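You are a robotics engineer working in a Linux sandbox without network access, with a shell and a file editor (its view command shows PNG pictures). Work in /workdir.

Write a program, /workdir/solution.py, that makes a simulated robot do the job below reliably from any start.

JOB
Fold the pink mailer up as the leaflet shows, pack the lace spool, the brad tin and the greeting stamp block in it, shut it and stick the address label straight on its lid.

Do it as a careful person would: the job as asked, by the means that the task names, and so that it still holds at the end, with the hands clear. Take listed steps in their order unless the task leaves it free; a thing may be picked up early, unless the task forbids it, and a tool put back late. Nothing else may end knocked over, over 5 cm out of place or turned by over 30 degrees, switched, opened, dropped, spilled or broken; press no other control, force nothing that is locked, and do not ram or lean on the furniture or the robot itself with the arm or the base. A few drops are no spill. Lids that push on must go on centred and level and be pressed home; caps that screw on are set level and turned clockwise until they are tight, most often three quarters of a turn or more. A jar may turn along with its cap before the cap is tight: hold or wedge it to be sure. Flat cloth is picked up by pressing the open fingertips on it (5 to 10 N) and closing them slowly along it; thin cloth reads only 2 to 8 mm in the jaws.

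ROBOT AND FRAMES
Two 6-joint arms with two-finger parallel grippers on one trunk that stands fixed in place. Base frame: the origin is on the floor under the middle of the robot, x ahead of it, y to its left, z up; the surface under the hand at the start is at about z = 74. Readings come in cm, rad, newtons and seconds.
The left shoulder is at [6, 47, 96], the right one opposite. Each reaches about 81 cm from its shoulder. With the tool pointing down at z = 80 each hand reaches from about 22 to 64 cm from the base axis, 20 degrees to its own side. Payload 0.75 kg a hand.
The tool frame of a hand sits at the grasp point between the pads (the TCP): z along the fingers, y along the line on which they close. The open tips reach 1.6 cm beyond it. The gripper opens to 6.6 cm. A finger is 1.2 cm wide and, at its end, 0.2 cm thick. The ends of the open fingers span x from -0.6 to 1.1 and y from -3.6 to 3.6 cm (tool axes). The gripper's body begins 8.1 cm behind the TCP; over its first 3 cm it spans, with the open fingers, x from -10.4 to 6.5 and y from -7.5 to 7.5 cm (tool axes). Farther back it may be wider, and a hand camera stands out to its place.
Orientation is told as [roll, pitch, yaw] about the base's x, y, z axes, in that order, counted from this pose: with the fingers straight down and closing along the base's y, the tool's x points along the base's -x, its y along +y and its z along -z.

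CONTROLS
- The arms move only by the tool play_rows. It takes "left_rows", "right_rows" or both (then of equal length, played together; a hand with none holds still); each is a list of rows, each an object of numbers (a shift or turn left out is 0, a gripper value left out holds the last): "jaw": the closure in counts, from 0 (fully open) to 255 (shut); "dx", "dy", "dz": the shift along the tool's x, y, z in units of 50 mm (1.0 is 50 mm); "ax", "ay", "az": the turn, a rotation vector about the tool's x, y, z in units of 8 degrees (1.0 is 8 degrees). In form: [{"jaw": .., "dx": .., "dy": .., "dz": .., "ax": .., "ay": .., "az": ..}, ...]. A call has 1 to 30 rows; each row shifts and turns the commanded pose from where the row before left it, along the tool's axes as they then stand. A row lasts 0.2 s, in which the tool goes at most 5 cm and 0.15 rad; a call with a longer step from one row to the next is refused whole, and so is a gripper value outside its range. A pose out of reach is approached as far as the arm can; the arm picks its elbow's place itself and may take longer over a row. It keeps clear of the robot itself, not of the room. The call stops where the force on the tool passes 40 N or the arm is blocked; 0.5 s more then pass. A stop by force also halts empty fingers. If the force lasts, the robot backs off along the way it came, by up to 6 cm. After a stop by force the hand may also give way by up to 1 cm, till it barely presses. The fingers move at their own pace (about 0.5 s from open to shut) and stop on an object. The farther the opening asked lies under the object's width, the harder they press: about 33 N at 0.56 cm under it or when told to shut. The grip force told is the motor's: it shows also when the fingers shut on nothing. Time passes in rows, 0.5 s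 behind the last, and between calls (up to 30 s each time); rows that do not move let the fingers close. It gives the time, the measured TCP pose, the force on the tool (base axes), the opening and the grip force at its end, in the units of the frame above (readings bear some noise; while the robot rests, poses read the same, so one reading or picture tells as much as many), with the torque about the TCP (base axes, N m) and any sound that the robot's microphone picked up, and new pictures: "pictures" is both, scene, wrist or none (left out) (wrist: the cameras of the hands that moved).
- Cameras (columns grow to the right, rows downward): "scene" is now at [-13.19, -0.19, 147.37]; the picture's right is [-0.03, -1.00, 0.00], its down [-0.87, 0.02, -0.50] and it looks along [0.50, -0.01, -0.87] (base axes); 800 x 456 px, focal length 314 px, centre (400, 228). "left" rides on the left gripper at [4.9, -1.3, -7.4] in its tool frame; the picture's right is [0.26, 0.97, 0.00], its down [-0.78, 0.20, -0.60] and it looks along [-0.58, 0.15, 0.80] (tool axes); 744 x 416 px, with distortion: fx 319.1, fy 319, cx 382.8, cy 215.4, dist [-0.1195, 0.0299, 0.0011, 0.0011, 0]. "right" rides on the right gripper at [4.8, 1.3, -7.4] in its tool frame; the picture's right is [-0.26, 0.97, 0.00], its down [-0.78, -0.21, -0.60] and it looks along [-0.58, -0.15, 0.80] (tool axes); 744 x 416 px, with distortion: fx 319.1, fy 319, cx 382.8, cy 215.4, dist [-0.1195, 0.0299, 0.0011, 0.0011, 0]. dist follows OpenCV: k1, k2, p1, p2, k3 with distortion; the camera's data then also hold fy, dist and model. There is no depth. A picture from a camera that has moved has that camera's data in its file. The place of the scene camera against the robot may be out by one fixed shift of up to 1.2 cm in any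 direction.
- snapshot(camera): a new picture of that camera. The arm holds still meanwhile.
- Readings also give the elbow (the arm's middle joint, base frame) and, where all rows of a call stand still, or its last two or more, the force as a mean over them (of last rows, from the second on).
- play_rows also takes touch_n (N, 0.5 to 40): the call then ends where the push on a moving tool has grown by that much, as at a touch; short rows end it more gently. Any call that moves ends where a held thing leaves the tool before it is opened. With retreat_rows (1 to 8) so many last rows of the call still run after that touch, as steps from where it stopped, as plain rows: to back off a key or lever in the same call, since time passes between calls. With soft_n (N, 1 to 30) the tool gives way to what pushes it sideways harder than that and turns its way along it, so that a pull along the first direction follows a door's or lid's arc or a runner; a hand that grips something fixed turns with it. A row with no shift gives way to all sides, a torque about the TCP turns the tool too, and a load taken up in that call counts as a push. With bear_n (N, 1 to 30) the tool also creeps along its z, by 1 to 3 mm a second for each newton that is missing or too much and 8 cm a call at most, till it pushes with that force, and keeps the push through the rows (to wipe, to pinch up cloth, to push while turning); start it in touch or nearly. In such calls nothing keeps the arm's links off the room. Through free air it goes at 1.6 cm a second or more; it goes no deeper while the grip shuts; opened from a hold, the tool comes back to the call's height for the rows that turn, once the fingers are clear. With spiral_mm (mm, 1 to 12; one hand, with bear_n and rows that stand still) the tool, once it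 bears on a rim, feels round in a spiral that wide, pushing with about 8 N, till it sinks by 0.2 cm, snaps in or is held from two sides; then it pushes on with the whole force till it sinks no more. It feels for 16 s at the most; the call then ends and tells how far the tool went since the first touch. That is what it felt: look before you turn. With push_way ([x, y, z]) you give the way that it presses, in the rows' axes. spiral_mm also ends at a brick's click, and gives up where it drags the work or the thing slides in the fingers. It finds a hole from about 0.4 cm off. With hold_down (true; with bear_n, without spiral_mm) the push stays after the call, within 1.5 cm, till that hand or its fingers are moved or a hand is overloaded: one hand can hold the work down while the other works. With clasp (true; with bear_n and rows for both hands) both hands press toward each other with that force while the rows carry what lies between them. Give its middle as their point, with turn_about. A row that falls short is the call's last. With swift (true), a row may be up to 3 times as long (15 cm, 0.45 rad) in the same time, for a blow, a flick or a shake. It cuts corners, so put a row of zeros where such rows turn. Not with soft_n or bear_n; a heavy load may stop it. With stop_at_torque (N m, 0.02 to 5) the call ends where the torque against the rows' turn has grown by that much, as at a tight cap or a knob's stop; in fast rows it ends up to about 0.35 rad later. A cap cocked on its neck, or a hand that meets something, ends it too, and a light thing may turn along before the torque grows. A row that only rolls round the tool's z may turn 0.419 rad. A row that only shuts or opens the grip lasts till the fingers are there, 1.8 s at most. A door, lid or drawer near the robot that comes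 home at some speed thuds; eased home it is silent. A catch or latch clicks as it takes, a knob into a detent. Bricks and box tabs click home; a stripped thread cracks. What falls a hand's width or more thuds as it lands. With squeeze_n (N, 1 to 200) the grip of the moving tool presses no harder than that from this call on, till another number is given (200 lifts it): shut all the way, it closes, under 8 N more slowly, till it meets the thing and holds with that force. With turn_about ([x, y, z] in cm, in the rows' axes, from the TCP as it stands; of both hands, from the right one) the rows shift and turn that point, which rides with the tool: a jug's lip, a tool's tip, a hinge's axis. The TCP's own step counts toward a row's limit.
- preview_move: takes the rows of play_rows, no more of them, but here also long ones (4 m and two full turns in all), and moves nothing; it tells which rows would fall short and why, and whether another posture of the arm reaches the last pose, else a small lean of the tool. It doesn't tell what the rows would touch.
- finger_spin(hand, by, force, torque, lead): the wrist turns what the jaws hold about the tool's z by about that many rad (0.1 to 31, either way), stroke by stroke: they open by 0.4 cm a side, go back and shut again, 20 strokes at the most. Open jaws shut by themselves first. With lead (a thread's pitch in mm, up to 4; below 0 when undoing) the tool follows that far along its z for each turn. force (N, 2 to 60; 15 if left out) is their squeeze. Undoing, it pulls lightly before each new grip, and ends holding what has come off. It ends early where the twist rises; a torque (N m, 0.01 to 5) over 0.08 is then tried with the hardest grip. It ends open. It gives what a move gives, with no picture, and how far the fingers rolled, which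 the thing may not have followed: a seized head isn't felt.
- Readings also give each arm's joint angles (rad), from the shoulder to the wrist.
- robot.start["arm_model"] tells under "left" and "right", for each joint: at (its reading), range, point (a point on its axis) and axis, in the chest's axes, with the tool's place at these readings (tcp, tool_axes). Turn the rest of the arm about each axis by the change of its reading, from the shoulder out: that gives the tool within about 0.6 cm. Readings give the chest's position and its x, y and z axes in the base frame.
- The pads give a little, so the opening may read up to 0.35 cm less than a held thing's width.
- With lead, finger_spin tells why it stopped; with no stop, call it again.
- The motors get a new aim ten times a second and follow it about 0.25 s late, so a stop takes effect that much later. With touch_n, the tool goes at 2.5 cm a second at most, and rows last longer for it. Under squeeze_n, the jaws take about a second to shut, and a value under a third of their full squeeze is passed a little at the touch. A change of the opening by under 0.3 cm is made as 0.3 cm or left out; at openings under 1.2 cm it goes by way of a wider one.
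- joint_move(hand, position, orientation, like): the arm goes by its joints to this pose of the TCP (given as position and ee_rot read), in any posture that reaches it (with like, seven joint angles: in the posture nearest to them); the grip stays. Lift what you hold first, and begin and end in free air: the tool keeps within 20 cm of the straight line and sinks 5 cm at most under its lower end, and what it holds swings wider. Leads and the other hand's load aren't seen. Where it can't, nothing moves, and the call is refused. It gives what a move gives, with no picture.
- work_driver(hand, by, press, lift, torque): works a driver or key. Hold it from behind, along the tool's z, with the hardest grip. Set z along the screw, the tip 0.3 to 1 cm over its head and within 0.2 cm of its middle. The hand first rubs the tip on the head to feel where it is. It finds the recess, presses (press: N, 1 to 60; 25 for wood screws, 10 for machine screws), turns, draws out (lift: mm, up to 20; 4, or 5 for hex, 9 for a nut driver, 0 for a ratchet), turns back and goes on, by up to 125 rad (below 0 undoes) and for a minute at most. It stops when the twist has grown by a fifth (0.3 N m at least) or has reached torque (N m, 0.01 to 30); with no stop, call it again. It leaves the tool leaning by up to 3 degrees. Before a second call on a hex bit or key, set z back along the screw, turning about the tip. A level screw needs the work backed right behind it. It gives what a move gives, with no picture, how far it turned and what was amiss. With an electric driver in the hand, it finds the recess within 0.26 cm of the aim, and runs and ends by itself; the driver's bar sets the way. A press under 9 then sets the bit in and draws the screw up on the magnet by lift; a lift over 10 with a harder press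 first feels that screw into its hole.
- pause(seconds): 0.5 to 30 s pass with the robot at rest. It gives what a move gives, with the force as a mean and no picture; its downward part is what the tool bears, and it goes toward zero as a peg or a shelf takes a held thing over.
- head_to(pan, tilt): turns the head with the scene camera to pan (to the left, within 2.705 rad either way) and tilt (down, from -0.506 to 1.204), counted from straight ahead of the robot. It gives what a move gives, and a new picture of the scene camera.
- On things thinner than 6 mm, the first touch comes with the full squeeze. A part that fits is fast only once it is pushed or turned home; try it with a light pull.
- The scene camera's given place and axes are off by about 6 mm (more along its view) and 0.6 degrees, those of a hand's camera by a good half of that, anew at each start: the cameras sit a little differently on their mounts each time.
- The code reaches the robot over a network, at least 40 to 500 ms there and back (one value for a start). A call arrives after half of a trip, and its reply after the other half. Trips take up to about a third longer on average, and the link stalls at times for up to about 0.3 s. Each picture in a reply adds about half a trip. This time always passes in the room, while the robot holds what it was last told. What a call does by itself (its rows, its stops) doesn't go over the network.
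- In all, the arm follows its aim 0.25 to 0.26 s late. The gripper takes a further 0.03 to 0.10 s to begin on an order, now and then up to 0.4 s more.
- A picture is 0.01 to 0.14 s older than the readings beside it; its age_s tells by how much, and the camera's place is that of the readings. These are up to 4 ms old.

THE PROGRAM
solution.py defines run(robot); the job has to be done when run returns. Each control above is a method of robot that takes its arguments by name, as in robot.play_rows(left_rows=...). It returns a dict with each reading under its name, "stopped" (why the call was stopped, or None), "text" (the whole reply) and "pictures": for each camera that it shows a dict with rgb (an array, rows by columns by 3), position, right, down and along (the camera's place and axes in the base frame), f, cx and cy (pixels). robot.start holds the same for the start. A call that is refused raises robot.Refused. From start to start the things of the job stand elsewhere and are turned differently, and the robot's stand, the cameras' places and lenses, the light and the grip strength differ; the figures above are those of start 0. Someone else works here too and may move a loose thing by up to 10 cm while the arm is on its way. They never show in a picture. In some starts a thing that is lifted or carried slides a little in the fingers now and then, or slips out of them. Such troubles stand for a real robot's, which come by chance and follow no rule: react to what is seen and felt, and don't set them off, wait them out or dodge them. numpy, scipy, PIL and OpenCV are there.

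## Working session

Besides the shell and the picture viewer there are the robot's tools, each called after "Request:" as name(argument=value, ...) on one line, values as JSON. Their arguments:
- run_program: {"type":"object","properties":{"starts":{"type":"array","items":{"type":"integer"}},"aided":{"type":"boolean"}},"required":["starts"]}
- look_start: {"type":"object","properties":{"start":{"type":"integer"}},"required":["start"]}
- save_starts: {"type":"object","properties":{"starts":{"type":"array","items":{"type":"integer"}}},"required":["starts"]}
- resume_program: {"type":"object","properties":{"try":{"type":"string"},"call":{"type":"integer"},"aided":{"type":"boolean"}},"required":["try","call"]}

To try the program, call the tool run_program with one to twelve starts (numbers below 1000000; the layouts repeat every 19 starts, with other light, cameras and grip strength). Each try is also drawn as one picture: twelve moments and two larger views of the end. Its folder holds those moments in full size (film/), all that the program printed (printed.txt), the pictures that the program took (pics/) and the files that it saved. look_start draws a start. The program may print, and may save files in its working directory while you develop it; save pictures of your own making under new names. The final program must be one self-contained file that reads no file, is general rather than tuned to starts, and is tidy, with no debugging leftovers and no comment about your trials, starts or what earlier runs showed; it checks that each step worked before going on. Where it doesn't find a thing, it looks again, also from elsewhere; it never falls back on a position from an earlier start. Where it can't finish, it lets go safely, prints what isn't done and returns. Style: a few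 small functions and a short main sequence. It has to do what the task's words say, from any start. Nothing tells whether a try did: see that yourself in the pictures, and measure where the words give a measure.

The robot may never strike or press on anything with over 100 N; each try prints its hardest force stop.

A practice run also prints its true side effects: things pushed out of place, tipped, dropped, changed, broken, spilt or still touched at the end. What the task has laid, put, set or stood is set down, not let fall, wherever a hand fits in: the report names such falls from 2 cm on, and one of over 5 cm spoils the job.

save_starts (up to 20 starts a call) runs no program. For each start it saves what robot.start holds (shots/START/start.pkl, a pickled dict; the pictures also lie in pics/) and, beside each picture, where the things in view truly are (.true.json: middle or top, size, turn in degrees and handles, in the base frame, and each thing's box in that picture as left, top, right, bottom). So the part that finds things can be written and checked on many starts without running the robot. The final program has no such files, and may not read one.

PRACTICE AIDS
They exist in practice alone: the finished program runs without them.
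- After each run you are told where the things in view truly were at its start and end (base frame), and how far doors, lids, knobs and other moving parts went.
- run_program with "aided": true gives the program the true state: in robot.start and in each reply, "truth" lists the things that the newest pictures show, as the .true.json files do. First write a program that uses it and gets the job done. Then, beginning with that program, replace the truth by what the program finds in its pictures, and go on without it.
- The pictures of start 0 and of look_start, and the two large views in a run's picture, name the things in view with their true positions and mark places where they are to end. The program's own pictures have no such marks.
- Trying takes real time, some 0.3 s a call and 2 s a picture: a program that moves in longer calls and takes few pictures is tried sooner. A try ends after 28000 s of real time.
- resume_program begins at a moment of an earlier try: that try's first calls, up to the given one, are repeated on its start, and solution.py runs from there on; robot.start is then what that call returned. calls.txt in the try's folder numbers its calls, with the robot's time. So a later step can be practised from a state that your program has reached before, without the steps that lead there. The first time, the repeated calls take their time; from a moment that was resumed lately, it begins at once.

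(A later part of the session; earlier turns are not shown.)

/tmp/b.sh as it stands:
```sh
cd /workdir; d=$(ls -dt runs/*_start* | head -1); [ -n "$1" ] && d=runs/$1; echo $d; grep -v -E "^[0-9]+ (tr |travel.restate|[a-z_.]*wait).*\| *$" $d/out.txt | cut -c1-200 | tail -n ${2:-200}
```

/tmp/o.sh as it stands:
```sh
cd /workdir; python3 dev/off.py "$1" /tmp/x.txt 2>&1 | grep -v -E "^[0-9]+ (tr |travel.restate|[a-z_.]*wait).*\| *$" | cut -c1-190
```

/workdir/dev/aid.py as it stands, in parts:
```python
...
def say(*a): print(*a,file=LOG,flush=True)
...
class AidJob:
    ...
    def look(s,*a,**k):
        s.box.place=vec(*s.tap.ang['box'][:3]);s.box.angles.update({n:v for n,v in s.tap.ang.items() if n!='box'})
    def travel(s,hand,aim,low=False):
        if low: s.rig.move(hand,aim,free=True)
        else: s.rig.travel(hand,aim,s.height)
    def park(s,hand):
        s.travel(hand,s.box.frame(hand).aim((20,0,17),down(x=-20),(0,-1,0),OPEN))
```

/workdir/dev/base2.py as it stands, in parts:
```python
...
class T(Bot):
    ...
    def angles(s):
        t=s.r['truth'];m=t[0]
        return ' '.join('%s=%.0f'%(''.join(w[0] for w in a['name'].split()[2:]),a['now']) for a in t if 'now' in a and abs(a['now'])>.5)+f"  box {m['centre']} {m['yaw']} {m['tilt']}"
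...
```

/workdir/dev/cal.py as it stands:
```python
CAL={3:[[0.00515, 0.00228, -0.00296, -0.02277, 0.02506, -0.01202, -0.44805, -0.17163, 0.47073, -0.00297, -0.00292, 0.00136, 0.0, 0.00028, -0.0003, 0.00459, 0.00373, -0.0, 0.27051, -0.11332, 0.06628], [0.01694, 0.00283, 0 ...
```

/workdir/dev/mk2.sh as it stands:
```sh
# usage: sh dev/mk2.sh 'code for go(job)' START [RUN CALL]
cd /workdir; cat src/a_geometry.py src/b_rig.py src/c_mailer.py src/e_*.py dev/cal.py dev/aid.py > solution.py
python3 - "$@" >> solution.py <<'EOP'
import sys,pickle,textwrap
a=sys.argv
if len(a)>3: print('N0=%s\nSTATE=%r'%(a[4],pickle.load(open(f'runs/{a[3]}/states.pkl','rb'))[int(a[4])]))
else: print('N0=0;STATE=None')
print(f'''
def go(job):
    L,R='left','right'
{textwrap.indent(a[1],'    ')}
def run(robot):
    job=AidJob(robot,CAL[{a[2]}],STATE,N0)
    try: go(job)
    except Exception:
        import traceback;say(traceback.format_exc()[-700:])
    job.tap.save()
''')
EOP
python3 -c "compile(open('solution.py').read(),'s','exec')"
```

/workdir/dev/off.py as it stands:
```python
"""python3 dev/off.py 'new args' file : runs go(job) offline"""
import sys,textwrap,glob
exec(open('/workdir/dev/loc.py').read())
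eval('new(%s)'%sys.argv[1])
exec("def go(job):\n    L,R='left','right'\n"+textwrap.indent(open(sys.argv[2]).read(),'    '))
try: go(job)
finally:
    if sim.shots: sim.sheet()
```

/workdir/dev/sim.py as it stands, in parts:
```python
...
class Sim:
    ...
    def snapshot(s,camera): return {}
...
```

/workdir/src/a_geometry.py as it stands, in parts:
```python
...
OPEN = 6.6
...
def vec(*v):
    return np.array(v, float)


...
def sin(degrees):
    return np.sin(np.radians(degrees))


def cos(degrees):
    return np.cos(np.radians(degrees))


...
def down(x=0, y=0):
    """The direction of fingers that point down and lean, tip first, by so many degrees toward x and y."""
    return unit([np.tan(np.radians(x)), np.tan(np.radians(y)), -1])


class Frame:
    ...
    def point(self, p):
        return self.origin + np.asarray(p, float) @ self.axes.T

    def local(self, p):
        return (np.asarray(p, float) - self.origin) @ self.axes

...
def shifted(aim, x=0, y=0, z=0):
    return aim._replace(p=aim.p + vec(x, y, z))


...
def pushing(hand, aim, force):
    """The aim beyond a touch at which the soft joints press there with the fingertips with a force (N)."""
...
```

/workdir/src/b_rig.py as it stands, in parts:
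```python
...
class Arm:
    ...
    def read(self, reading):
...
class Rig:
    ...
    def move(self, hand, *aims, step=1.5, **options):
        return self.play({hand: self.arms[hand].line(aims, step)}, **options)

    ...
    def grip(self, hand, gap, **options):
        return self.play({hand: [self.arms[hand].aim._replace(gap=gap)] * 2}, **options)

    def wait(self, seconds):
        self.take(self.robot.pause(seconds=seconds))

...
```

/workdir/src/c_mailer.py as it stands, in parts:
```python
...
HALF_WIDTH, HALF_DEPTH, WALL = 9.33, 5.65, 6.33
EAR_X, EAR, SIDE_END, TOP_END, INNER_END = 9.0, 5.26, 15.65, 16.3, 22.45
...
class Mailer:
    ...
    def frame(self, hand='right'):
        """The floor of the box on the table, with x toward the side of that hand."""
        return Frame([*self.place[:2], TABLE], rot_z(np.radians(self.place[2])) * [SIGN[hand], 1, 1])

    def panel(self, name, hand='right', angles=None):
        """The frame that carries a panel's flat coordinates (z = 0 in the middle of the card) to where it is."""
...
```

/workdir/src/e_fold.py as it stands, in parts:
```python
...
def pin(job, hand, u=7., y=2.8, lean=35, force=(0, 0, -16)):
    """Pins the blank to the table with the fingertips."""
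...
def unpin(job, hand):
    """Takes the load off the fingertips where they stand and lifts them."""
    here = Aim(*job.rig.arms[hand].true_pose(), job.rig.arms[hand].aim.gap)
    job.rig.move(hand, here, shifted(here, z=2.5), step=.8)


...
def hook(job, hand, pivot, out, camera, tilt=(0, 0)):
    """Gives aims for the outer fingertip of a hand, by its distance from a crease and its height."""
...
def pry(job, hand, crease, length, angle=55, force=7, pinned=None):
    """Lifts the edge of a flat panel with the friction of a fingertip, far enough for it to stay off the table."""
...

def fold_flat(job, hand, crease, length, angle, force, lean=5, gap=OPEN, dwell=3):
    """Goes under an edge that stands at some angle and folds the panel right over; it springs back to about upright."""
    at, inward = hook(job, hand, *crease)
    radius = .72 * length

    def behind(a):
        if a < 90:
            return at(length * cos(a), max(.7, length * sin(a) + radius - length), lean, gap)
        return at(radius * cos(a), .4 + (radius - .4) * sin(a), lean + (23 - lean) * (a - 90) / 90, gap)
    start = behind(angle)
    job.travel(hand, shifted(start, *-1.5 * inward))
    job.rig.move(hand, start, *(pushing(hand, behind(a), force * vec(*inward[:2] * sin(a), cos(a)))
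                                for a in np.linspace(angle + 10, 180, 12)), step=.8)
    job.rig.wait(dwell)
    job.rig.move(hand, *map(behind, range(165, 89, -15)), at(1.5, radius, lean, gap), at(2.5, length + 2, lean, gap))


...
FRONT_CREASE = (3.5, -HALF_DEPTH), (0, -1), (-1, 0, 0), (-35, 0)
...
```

Request:
resume_program(try="026_start0", call=16, aided=true)

```text
start 0: the program ran to its end; ended at 91 s after 18 calls; force stops 1, the hardest at 46 N; side effects: none; picture: runs/039_start0/film.png
truly, at the start (base frame, cm): pink mailer middle [31.5, -7.0, 74.1], turned -54.0 degrees; lace spool middle [28.0, 34.5, 75.3], turned 88.0 degrees; pink mailer inside top [31.9, -6.8, 74.3], turned -54.0 degrees; brad tin middle [27.6, 25.1, 75.3], turned -92.0 degrees; greeting stamp block middle [32.8, 29.6, 75.3], turned -92.0 degrees; address label middle [39.6, 29.4, 82.0], turned -92.0 degrees; pink mailer back wall middle [38.6, -1.8, 74.1], turned to -0.0 degrees (shut 90.0, open 0.0); pink mailer left back ear middle [31.7, 7.4, 74.1], turned to 0.0 degrees (shut 90.0, open 0.0); pink mailer lid middle [45.6, 3.3, 74.1], turned to -0.0 degrees (shut 90.0, open 0.0); pink mailer left outer wall middle [24.1, 3.0, 74.1], turned to -0.0 degrees (shut 90.0, open 0.0); pink mailer right back ear middle [45.3, -11.1, 74.1], turned to 0.0 degrees (shut 90.0, open 0.0); pink mailer front wall middle [24.5, -12.2, 74.1], turned to 0.0 degrees (shut 90.0, open 0.0); pink mailer left lid wing middle [39.4, 11.8, 74.1], turned to 0.0 degrees (shut 90.0, open 0.0); pink mailer right outer wall middle [39.0, -17.1, 74.1], turned to -0.0 degrees (shut 90.0, open 0.0); pink mailer left wall top middle [22.1, 5.8, 74.1], turned to 0.0 degrees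 (shut 90.0, open 0.0); pink mailer right lid wing middle [51.9, -5.1, 74.1], turned to 0.0 degrees (shut 90.0, open 0.0)
truly, at the end (base frame, cm): pink mailer middle [39.6, -4.7, 74.2], turned -83.0 degrees; lace spool middle [28.0, 34.5, 75.3], turned 88.0 degrees; pink mailer inside top [40.0, -4.6, 74.3], turned -83.0 degrees; brad tin middle [27.6, 25.1, 75.3], turned -92.0 degrees; greeting stamp block middle [32.8, 29.6, 75.3], turned -92.0 degrees; address label middle [39.6, 29.4, 82.0], turned -92.0 degrees; pink mailer front wall middle [33.6, -5.4, 77.3], turned to 83.3 degrees (shut 90.0, open 0.0); pink mailer back wall middle [48.4, -3.6, 74.2], turned to -0.0 degrees (shut 90.0, open 0.0); pink mailer right front ear middle [34.3, -16.8, 77.1], turned to -17.6 degrees (shut 90.0, open 0.0); pink mailer left outer wall middle [38.1, 7.8, 74.2], turned to 0.1 degrees (shut 90.0, open 0.0); pink mailer left front ear middle [31.5, 5.8, 77.1], turned to -17.6 degrees (shut 90.0, open 0.0); pink mailer left back ear middle [46.8, 7.8, 74.2], turned to 0.5 degrees (shut 90.0, open 0.0); pink mailer right outer wall middle [41.1, -17.1, 74.2], turned to -0.0 degrees (shut 90.0, open 0.0); pink mailer left wall top middle [37.7, 11.2, 74.2], turned to 0.0 degrees (shut 90.0, open 0.0); pink mailer right back ear middle [49.6, -15.0, 74.2], turned to 0.2 degrees (shut 90.0, open 0.0); pink mailer right wall top middle [41.5, -20.5, 74.1], turned to 0.0 degrees (shut 90.0, open 0.0)
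truly, parts that move: pink mailer back wall turns from 90 (shut) to 0 (open) degrees: -0 at the start, -0 to -0 on the way, -0 at the end; pink mailer left back ear turns from 90 (shut) to 0 (open) degrees: 0 at the start, 0 to 0.6 on the way, 0.5 at the end; pink mailer lid turns from 90 (shut) to 0 (open) degrees: -0 at the start, -0 to -0 on the way, 0 at the end; pink mailer left outer wall turns from 90 (shut) to 0 (open) degrees: -0 at the start, -0 to 0.8 on the way, 0.1 at the end; pink mailer right back ear turns from 90 (shut) to 0 (open) degrees: 0 at the start, 0 to 0.2 on the way, 0.2 at the end; pink mailer front wall turns from 90 (shut) to 0 (open) degrees: 0 at the start, 0 to 148.2 on the way, 83.3 at the end; pink mailer left lid wing turns from 90 (shut) to 0 (open) degrees: 0 at the start, 0 to 0.1 on the way, 0.1 at the end; pink mailer right outer wall turns from 90 (shut) to 0 (open) degrees: -0 at the start, -0 to 0.8 on the way, -0 at the end
```

```bash
sh /tmp/b.sh
```

```text
runs/039_start0
17 tr r [20 -0.1 17.1] e[0 -0.1 0.1] F[-2 5 -1] w6.6 |  box[37.1 -5.2 -87 0] 
19 go.pin l [5 2.2 0.6] e[-1.2 1.1 2.6] F[-3 3 19] w0.0 |  
21 go.pry r [-3.4 -10 0.4] e[0.1 -0.3 0.6] F[11 -6 20] w6.6 |  
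22 go.pry r [-3.4 -8.5 0.4] e[-0.6 -2 -0.1] F[11 -12 7] w6.6 |  
23 pry.both l [5.1 2.2 0.6] e[-0.5 4 3.6] F[-3 11 24] w0.0 r [-3.3 -8.5 0.4] e[-1.8 -4.3 -0.6] F[-6 -10 -2] w6.6 |  
24 go.pry r [-3.3 -6.6 5] e[-2.3 -3.8 0.4] F[3 -14 7] w6.6 | fw=47 
25 pry.both l [5.1 2.1 0.6] e[-1.2 1 2.6] F[0 0 9] w0.0 r [-3.6 -10.2 5.1] e[-0.1 0 0.1] F[-6 4 -2] w6.6 | fw=20 
27 go.unpin l [5.1 2.1 3.1] e[0.1 0 -0.1] F[-4 2 -4] w0.0 |  
29 go.pin l [0.9 2.5 0.6] e[-1 2.2 3.3] F[-1 2 22] w0.0 |  
31 go.fold_flat r [3.1 1.3 3.8] e[-0.8 -0.2 2.8] F[1 -1 6] w6.6 | fw=148 lfe=-39 rfe=-39 box[37.7 -5 -87 0] stopped in row 28 (right hand): the force on the tool passed its limit at 46 N (
32 fold_flat.wait | lfe=-28 rfe=-28 
33 go.fold_flat r [3.4 -4.5 9.4] e[-0.1 0.3 0.8] F[-2 4 -4] w6.6 | fw=83 lfe=-18 rfe=-18 box[39.6 -4.7 -83 0] 
```

```bash
cd /workdir; cat > /tmp/x.txt <<'E'
job.look();hand=R;length=WALL;lean=5;gap=OPEN;force=6
at, inward = hook(job, hand, *FRONT_CREASE)
radius = .72 * length
def behind(a):
    if a < 90:
        return at(length * cos(a), max(.7, length * sin(a) + radius - length), lean, gap)
    return at(radius * cos(a), .4 + (radius - .4) * sin(a), lean + (23 - lean) * (a - 90) / 90, gap)
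P=lambda a:pushing(hand, behind(a), force * vec(*inward[:2] * sin(a), cos(a)))
start = behind(20)
job.travel(hand, shifted(start, *-1.5 * inward))
job.rig.move(hand, start, *(P(a) for a in np.linspace(30, 110, 8)), step=.8)
for top,dwell in ((150,1),(150,1),(150,30),(150,30)):
    for a in (range(120,top+1,5) if dwell==1 and job.tap.ang['right front ear']>-5 else [120,135,top]):
        job.rig.move(hand,P(a),step=.8)
    job.rig.wait(dwell)
    job.rig.move(hand, *map(behind, range(135, 59, -15)))
    say('set',job.tap.ang['front wall'])
job.rig.wait(30)
E
sh dev/mk2.sh "$(cat /tmp/x.txt)" 0 039_start0 29
```

```text
(no output)
```

Request:
resume_program(try="039_start0", call=29, aided=true)

```text
start 0: the program ran to its end; ended at 209 s after 27 calls; force stops 0; side effects: swap box is still touched; picture: runs/040_start0/film.png
truly, at the start (base frame, cm): pink mailer middle [31.5, -7.0, 74.1], turned -54.0 degrees; lace spool middle [28.0, 34.5, 75.3], turned 88.0 degrees; pink mailer inside top [31.9, -6.8, 74.3], turned -54.0 degrees; brad tin middle [27.6, 25.1, 75.3], turned -92.0 degrees; greeting stamp block middle [32.8, 29.6, 75.3], turned -92.0 degrees; address label middle [39.6, 29.4, 82.0], turned -92.0 degrees; pink mailer back wall middle [38.6, -1.8, 74.1], turned to -0.0 degrees (shut 90.0, open 0.0); pink mailer left back ear middle [31.7, 7.4, 74.1], turned to 0.0 degrees (shut 90.0, open 0.0); pink mailer lid middle [45.6, 3.3, 74.1], turned to -0.0 degrees (shut 90.0, open 0.0); pink mailer left outer wall middle [24.1, 3.0, 74.1], turned to -0.0 degrees (shut 90.0, open 0.0); pink mailer right back ear middle [45.3, -11.1, 74.1], turned to 0.0 degrees (shut 90.0, open 0.0); pink mailer front wall middle [24.5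, -12.2, 74.1], turned to 0.0 degrees (shut 90.0, open 0.0); pink mailer left lid wing middle [39.4, 11.8, 74.1], turned to 0.0 degrees (shut 90.0, open 0.0); pink mailer right outer wall middle [39.0, -17.1, 74.1], turned to -0.0 degrees (shut 90.0, open 0.0); pink mailer left wall top middle [22.1, 5.8, 74.1], turned to 0.0 degrees (shut 90.0, open 0.0); pink mailer right lid wing middle [51.9, -5.1, 74.1], turned to 0.0 degrees (shut 90.0, open 0.0)
truly, at the end (base frame, cm): pink mailer middle [37.1, -5.2, 74.1], turned -87.0 degrees; lace spool middle [28.0, 34.5, 75.3], turned 88.0 degrees; pink mailer inside top [37.5, -5.2, 74.3], turned -87.0 degrees; brad tin middle [27.6, 25.1, 75.3], turned -92.0 degrees; greeting stamp block middle [32.8, 29.6, 75.3], turned -92.0 degrees; address label middle [39.6, 29.4, 82.0], turned -92.0 degrees; pink mailer front wall middle [31.8, -5.5, 77.3], turned to 95.3 degrees (shut 90.0, open 0.0); pink mailer right front ear middle [30.7, -16.5, 77.3], turned to -40.9 degrees (shut 90.0, open 0.0); pink mailer back wall middle [45.9, -4.8, 74.1], turned to 0.0 degrees (shut 90.0, open 0.0); pink mailer left outer wall middle [36.5, 7.3, 74.2], turned to 0.0 degrees (shut 90.0, open 0.0); pink mailer right outer wall middle [37.7, -17.7, 74.1], turned to 0.0 degrees (shut 90.0, open 0.0); pink mailer left back ear middle [45.2, 6.7, 74.2], turned to 0.0 degrees (shut 90.0, open 0.0); pink mailer left front ear middle [29.6, 5.3, 77.3], turned to -40.9 degrees (shut 90.0, open 0.0); pink mailer right wall top middle [37.9, -21.2, 74.2], turned to 0.0 degrees (shut 90.0, open 0.0); pink mailer left wall top middle [36.3, 10.7, 74.2], turned to -0.0 degrees (shut 90.0, open 0.0); pink mailer right back ear middle [46.3, -16.3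, 74.2], turned to 0.0 degrees (shut 90.0, open 0.0)
truly, parts that move: pink mailer back wall turns from 90 (shut) to 0 (open) degrees: -0 at the start, -0 to -0 on the way, 0 at the end; pink mailer left back ear turns from 90 (shut) to 0 (open) degrees: 0 at the start, 0 to 0 on the way, 0 at the end; pink mailer lid turns from 90 (shut) to 0 (open) degrees: -0 at the start, -0 to -0 on the way, -0 at the end; pink mailer left outer wall turns from 90 (shut) to 0 (open) degrees: -0 at the start, -0 to -0 on the way, 0 at the end; pink mailer right back ear turns from 90 (shut) to 0 (open) degrees: 0 at the start, 0 to 0 on the way, 0 at the end; pink mailer front wall turns from 90 (shut) to 0 (open) degrees: 0 at the start, 0 to 159 on the way, 95.3 at the end; pink mailer left lid wing turns from 90 (shut) to 0 (open) degrees: 0 at the start, 0 to 0.1 on the way, 0.1 at the end; pink mailer right outer wall turns from 90 (shut) to 0 (open) degrees: -0 at the start, -0 to -0 on the way, 0 at the end
```

```bash
sh /tmp/b.sh
```

```text
runs/040_start0
30 tr r [3.4 -9.9 0.9] e[-0.1 -0.1 -0.1] F[3 -1 2] w6.6 | fw=20 box[37.1 -5.3 -87 0] 
31 _run_code.go r [3.3 -0.7 4.9] e[-1 -1.1 0] F[0 -6 4] w6.6 | fw=116 
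32 _run_code.go r [3.3 0 4.6] e[-1 -1 0] F[0 -6 3] w6.6 | fw=127 
33 _run_code.go r [3.3 0.3 4.4] e[-1 -0.9 0.1] F[1 -4 5] w6.6 | fw=132 
34 _run_code.go r [3.3 0.6 4.2] e[-0.9 -0.8 0.1] F[4 -8 6] w6.6 | fw=137 lfe=-3 rfe=-3 
35 _run_code.go r [3.3 0.8 4.1] e[-0.9 -0.7 0.2] F[6 -9 10] w6.6 | fw=141 lfe=-11 rfe=-11 
36 _run_code.go r [3.3 0.9 4] e[-0.9 -0.8 0.4] F[6 -6 12] w6.6 | fw=144 lfe=-18 rfe=-18 
37 _run_code.go r [3.4 1 3.8] e[-0.8 -0.7 0.5] F[3 -6 14] w6.6 | fw=147 lfe=-27 rfe=-27 
38 _run_code.go r [3.4 1.1 3.7] e[-0.8 -0.7 0.7] F[7 -9 19] w6.6 | fw=150 lfe=-36 rfe=-36 
39 go.wait | fw=153 lfe=-50 rfe=-50 
40 _run_code.go r [3.5 -5.4 4.2] e[0 0.1 0.2] F[-3 4 -3] w6.6 | fw=87 lfe=-23 rfe=-23 
set 87.0
41 _run_code.go r [3.9 0.7 4.5] e[-0.4 -0.3 0] F[3 -5 3] w6.6 | fw=135 
42 _run_code.go r [3.7 1.3 4.1] e[-0.6 -0.2 0.2] F[5 -5 6] w6.6 | fw=146 lfe=-27 rfe=-27 
43 _run_code.go r [3.7 1.7 3.6] e[-0.5 -0.2 0.6] F[3 -4 14] w6.6 | fw=154 lfe=-52 rfe=-52 
44 go.wait | fw=156 lfe=-63 rfe=-63 
45 _run_code.go r [3.4 -5.4 4.2] e[-0.1 0.1 0.2] F[-3 4 -3] w6.6 | fw=91 lfe=-31 rfe=-31 
set 90.8
46 _run_code.go r [3.9 0.6 4.5] e[-0.4 -0.4 -0.1] F[3 -4 3] w6.6 | fw=134 
47 _run_code.go r [3.9 1.2 3.9] e[-0.4 -0.3 0] F[6 -6 6] w6.6 | fw=147 lfe=-33 rfe=-33 
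48 _run_code.go r [3.8 1.6 3.4] e[-0.4 -0.3 0.4] F[4 -4 10] w6.6 | fw=156 lfe=-61 rfe=-61 
49 go.wait | fw=158 lfe=-70 rfe=-70 
50 _run_code.go r [3.4 -5.4 4.2] e[-0.1 0.1 0.2] F[-3 4 -3] w6.6 | fw=95 lfe=-40 rfe=-40 
set 94.8
51 _run_code.go r [4 0.7 4.5] e[-0.3 -0.3 -0.1] F[2 -4 3] w6.6 | fw=136 
52 _run_code.go r [3.9 1.4 3.9] e[-0.4 -0.2 0] F[2 -5 5] w6.6 | fw=148 
53 _run_code.go r [3.9 1.8 3.3] e[-0.3 -0.1 0.3] F[4 -4 11] w6.6 | fw=158 lfe=-68 rfe=-68 
54 go.wait | lfe=-72 rfe=-72 
55 _run_code.go r [3.3 -5.3 4.2] e[-0.2 0.2 0.2] F[-3 4 -3] w6.6 | fw=95 lfe=-41 rfe=-41 
set 95.3
```

```bash
cd /workdir
python3 - <<'E'
s=open('src/e_fold.py').read()
a=s.index('def fold_flat(')
s=s[:a]+'''def fold_flat(job, hand, crease, length, angle, force, last=180, dwell=3):
    """Goes under an edge that stands at some angle and folds the panel right over; it springs back to about upright."""
    at, inward = hook(job, hand, *crease)
    radius = .72 * length

    def behind(a):
        if a < 90:
            return at(length * cos(a), max(.7, length * sin(a) + radius - length))
        return at(radius * cos(a), .4 + (radius - .4) * sin(a), a / 5 - 13)

    def against(a):
        return pushing(hand, behind(a), force * vec(*inward[:2] * sin(a), cos(a)))
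    job.travel(hand, shifted(behind(angle), *-1.5 * inward))
    job.rig.move(hand, behind(angle), *map(against, np.linspace(angle + 10, last - 20, 10)), step=.8)
    job.rig.move(hand, against(last - 10), against(last), step=.15)
    job.rig.wait(dwell)
    job.rig.move(hand, *map(behind, range(last - 15, 89, -15)), at(1.5, radius), at(2.5, length + 2))


def crimp_front_ear(job, hand, dwell=3):
    """Sweeps a front ear round its upright crease with one finger and pinches it flat onto the front wall."""
    side = job.box.frame(hand)

    def at(angle, z=2.6, radius=3.6):
        tip = (EAR_X + radius * cos(angle), radius * sin(angle) - HALF_DEPTH, z)
        return side.aim(tip, down(), (1, 0, 0), np.clip(2 + angle / 15, 1, OPEN), finger=(0, 1, 0))
    job.travel(hand, at(job.box.angles[hand + ' front ear'] - 50))
    sweep = [pushing(hand, at(a), side.axes @ vec(-3 * sin(a), 3 * cos(a), 0)) for a in range(-45, 136, 15)]
    job.rig.move(hand, *sweep, step=.8)
    job.rig.move(hand, *(side.aim((EAR_X - 3.3, -5.3, 2.6), down(), (1, 0, 0), gap) for gap in (6, 4, 2, 0)), squeeze_n=15)
    job.rig.wait(dwell)
    job.rig.grip(hand, OPEN, squeeze_n=200)
    job.rig.move(hand, at(135), at(110), at(80), at(80, z=8))


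def ear_grip(job, hand, wall, lean, gap):
    """The aim for the fingers on a back ear when the back wall stands at an angle."""
    side = job.box.frame(hand)
    tip = job.box.panel(hand + ' back ear', hand, {'back wall': wall, hand + ' back ear': 95}).point((EAR_X + 3, 8.6, 0))
    return side.aim(side.local(tip), down(y=lean), (0, 1, 0), gap), side.axes @ vec(0, -sin(wall + 45), cos(wall + 45))


def start_back_wall(job, hand):
    """Takes the back wall by its ear and swings it up half way, with the base pinned by the other hand."""
    job.travel(hand, ear_grip(job, hand, 0, -10, 3.5)[0])
    job.rig.grip(hand, 0, squeeze_n=12)
    path = [ear_grip(job, hand, a, a / 5.5 - 10, 0) for a in range(0, 56, 5)]
    job.rig.move(hand, *(pushing(hand, aim, 7 * onward) for aim, onward in path), step=.5)
    job.rig.grip(hand, 0, squeeze_n=200)
    job.rig.move(hand, pushing(hand, path[-1][0], 4 * path[-1][1] + vec(0, 0, -12)), step=.5)


def hold_back_wall(job, hand):
    """Brings the back wall upright and keeps it there, with its ear pressed on the floor of the box."""
    path = [ear_grip(job, hand, a, a - 55, 0)[0] for a in range(55, 91, 5)]
    job.rig.move(hand, *(pushing(hand, aim, vec(0, 0, -15)) for aim in path), step=.5)


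def roll_side(job, hand, angle):
    """Pushes a side wall up, rolls its inner half over the ears and pinches that in till the tabs are in their slots."""
    side = job.box.frame(hand)

    def at(u, z, lean, gap, finger, force=0):
        aim = side.aim((u, SIDE_Y, z), down(x=-lean), (0, 1, 0), gap, finger=(finger, 0, 0))
        return pushing(hand, aim, side.axes @ vec(-force, 0, 0))

    def under(a, back=0):
        lean = np.interp(a, (40, 90), (22, 55))
        flank = max(a, 109 - lean)
        return at(HALF_WIDTH + SIDE * cos(a) - 2.5 * cos(flank) + .4 + back, SIDE * sin(a) - 2.5 * sin(flank), lean, 0, -1)
    job.travel(hand, under(angle, back=1.5))
    job.rig.move(hand, *map(under, np.linspace(angle, 90, 8)), *(at(9.3, 10.3, 55, gap, -1, 3) for gap in (2, 4, OPEN)))
    job.rig.move(hand, at(9.5, 4.3, 55, OPEN, 1, 7), step=.6)
    for z, lean, gap in ((4.2, 45, 6.3), (3.9, 34, 5.7), (3.5, 25, 5), (3.1, 17, 4.3), (2.8, 10, 3.5), (2.6, 5, 2.6), (2.5, 2, 1.7)):
        job.rig.move(hand, at(9.5, z, lean, gap, 1, 8), step=.5)
    job.rig.move(hand, at(9, 2.5, 0, 0, 0, 3), step=.5)


SIDE, SIDE_Y = INNER_END - HALF_WIDTH, -1.2
FRONT_EDGE = (-3.5, -HALF_DEPTH), (0, -1), (1, 0, 0)
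FRONT_CREASE = (3.5, -HALF_DEPTH), (0, -1), (-1, 0, 0), (-35, 0)
EAR_CREASE = (EAR_X, 8), (1, 0), (0, -1, 0)
SIDE_CREASE = (HALF_WIDTH, SIDE_Y), (1, 0), (0, 1, 0)
'''
open('src/e_fold.py','w').write(s)
E
cat > /tmp/x.txt <<'E'
job.park(R);t=pin(job,L,u=5,y=2);job.look()
pry(job,R,FRONT_EDGE,WALL,48,15,t);job.look()
job.park(R);unpin(job,L);pin(job,L,u=2,y=2.2,force=(0,-3,-17));job.look()
fold_flat(job,R,FRONT_CREASE,WALL,job.box.angles['front wall'],6,152,20);job.look()
for h in (R,L):
    if h==L: job.park(R);unpin(job,L);job.park(L);pin(job,R,u=2,y=2.2);job.look()
    crimp_front_ear(job,h);job.look()
    pry(job,h,EAR_CREASE,EAR);job.look()
    fold_flat(job,h,EAR_CREASE,EAR,job.box.angles[h+' back ear'],3);job.look()
job.tap.snapshot(camera='scene')
E
sh /tmp/o.sh "err=.1,place=(37,-5,-88)" | grep -v "^ " | tail -n +9; sh dev/mk2.sh "$(cat /tmp/x.txt)" 0 026_start0 16
```

```text
17 go.pin l [1.9 2.4 0.6] e[-0.9 2.3 3.1] F[0 2 19] w-0.3 |  
18 tr r [3.5 -10.1 1.1] e[0 -0.2 0.1] F[0 0 0] w6.6 |   right rail~deck 1.0
19 go.fold_flat r [3.4 0.5 4.4] e[-0.9 -0.9 0.4] F[5 -9 10] w6.6 | fw=134 lfe=-5 rfe=-5 
20 go.fold_flat r [3.4 1 3.5] e[-0.8 -0.8 0.6] F[9 -12 15] w6.6 | fw=152 lfe=-15 rfe=-15 box[36.8 -5.1 -87.8 0] 
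21 fold_flat.wait | fw=156 lfe=-20 rfe=-19 box[37 -5.7 -86.1 0] 
22 go.fold_flat r [3.5 -4.9 8.5] e[0 0 -0.1] F[0 0 0] w6.6 | fw=93 lfe=-9 rfe=-9 
25 go.crimp_front_ear r [6.1 -7 2.8] e[0.1 0 0.1] F[3 -2 4] w6.6 | fw=126 box[37.3 -5.7 -84.4 0] 
26 go.crimp_front_ear r [5.8 -5.3 2.7] e[0.1 0 0.1] F[0 0 0] w-0.2 | fw=103 
28 crimp_front_ear.grip r [5.6 -6.4 2.5] e[-0.1 -1 -0.1] F[4 -8 11] w6.5 | fw=137 lfe=-13 rfe=-13 
29 go.crimp_front_ear r [9.8 -5.7 7.8] e[0.2 -0.2 -0.2] F[0 0 0] w6.6 | fw=93 lfe=-9 rfe=-9 
31 go.pry r [12.1 8 0.3] e[0.1 0 0.5] F[2 -3 22] w6.6 |  
32 go.pry r [11 8.1 0.3] e[2.3 0.8 -0.1] F[10 -5 9] w6.6 |  
33 go.pry r [8.9 8 4.7] e[1.6 1.1 0.4] F[7 -1 7] w6.6 | rbe=55 
34 go.pry r [12.7 8.2 4.5] e[0.2 0.2 -0.1] F[0 0 0] w6.6 | rbe=23 
36 go.fold_flat r [2.6 7.9 2] e[0.5 0.2 -0.3] F[2 0 2] w6.6 | rbe=170  left cam~right finger1 1.3
37 go.fold_flat r [2.4 8 1.7] e[0.1 0.2 0.4] F[6 -7 20] w6.6 | rbe=180  left cam~right finger1 1.5
38 fold_flat.wait |  box[37.4 -5.8 -83.3 0] 
39 go.fold_flat r [8.3 7.9 7.4] e[0.1 -0.1 -0.1] F[0 0 0] w6.6 | rbe=100  left cam~right finger1 1.3
41 go.unpin l [2.2 2.6 3.6] e[-0.2 0.6 0.5] F[0 0 0] w-0.3 |  
44 go.pin r [1.9 2.1 0.6] e[-0.9 0.9 2.1] F[0 0 18] w-0.3 |  
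46 go.crimp_front_ear l [8 -6.1 2.6] e[1.9 1.4 -0.1] F[25 -6 13] w6.6 | fw=138 lfe=-6 rfe=-13 box[38.3 -6.7 -82.5 0] 
47 go.crimp_front_ear l [5.5 -5.5 2.6] e[-0.2 -0.2 0] F[0 0 0] w-0.2 | fw=99 lfe=-9 rfe=-9 
49 crimp_front_ear.grip l [5.2 -6.7 2.7] e[-0.5 -1.4 0.1] F[1 -5 4] w6.6 | fw=129 
50 go.crimp_front_ear l [9.2 -5 8.5] e[-0.4 0.4 0.5] F[0 0 0] w6.6 | fw=93 
52 go.pry l [12 8.3 0.3] e[0 0.3 0.6] F[3 -2 19] w6.6 |  
53 go.pry l [10.9 7.8 0.3] e[1.6 0.9 -0.3] F[12 -4 6] w6.7 |  
54 go.pry l [8.6 7.8 4.9] e[0.7 1.3 0.7] F[5 0 5] w6.6 | lbe=59 
55 go.pry l [12.4 7.9 4.8] e[-0.1 -0.1 0.2] F[0 0 0] w6.6 | lbe=25 
57 go.fold_flat l [2.2 7.8 2.6] e[-0.1 0.1 0.4] F[0 1 2] w6.6 | lbe=162  left finger-1~right cam 0.4
58 go.fold_flat l [2.1 7.8 1.8] e[-0.3 -0.1 0.7] F[-1 0 2] w6.6 | lbe=178  left finger-1~right cam 0.5
59 fold_flat.wait |   left finger-1~right cam 1.0
60 go.fold_flat l [8.2 8.1 7.8] e[0 0 0.2] F[0 0 0] w6.6 | lbe=98 box[38.1 -6.5 -82.8 0]  left finger-1~right cam 0.7
```

```bash
cd /workdir; ls; ls src dev; cat /tmp/x.txt; cat /tmp/o.sh; cat /tmp/b.sh; cat dev/mk2.sh
```

```text
dev
pics
runs
shots
solution.py
src
start0
v
dev:
aid.py
all.py
base0.py
base1.py
base2.py
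cal.py
cam.py
e10.py
e11.py
e2.py
e3.py
e4.py
e5.py
e6.py
e7.py
e8.py
e9.py
fit0.py
kin.py
loc.py
mk.sh
mk2.sh
off.py
old_shovel.py
sheet.py
sim.py
t1.py
t10.py
t2.py
t3.py
t4.py
t5.py
t6.py
t7.py
t8.py
t9.py
top.py

src:
a_geometry.py
b_rig.py
c_mailer.py
e_fold.py
job.park(R);t=pin(job,L,u=5,y=2);job.look()
pry(job,R,FRONT_EDGE,WALL,48,15,t);job.look()
job.park(R);unpin(job,L);pin(job,L,u=2,y=2.2,force=(0,-3,-17));job.look()
fold_flat(job,R,FRONT_CREASE,WALL,job.box.angles['front wall'],6,152,20);job.look()
for h in (R,L):
    if h==L: job.park(R);unpin(job,L);job.park(L);pin(job,R,u=2,y=2.2);job.look()
    crimp_front_ear(job,h);job.look()
    pry(job,h,EAR_CREASE,EAR);job.look()
    fold_flat(job,h,EAR_CREASE,EAR,job.box.angles[h+' back ear'],3);job.look()
job.tap.snapshot(camera='scene')
cd /workdir; python3 dev/off.py "$1" /tmp/x.txt 2>&1 | grep -v -E "^[0-9]+ (tr |travel.restate|[a-z_.]*wait).*\| *$" | cut -c1-190
cd /workdir; d=$(ls -dt runs/*_start* | head -1); [ -n "$1" ] && d=runs/$1; echo $d; grep -v -E "^[0-9]+ (tr |travel.restate|[a-z_.]*wait).*\| *$" $d/out.txt | cut -c1-200 | tail -n ${2:-200}
# usage: sh dev/mk2.sh 'code for go(job)' START [RUN CALL]
cd /workdir; cat src/a_geometry.py src/b_rig.py src/c_mailer.py src/e_*.py dev/cal.py dev/aid.py > solution.py
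python3 - "$@" >> solution.py <<'EOP'
import sys,pickle,textwrap
a=sys.argv
if len(a)>3: print('N0=%s\nSTATE=%r'%(a[4],pickle.load(open(f'runs/{a[3]}/states.pkl','rb'))[int(a[4])]))
else: print('N0=0;STATE=None')
print(f'''
def go(job):
    L,R='left','right'
{textwrap.indent(a[1],'    ')}
def run(robot):
    job=AidJob(robot,CAL[{a[2]}],STATE,N0)
    try: go(job)
    except Exception:
        import traceback;say(traceback.format_exc()[-700:])
    job.tap.save()
''')
EOP
python3 -c "compile(open('solution.py').read(),'s','exec')"
```

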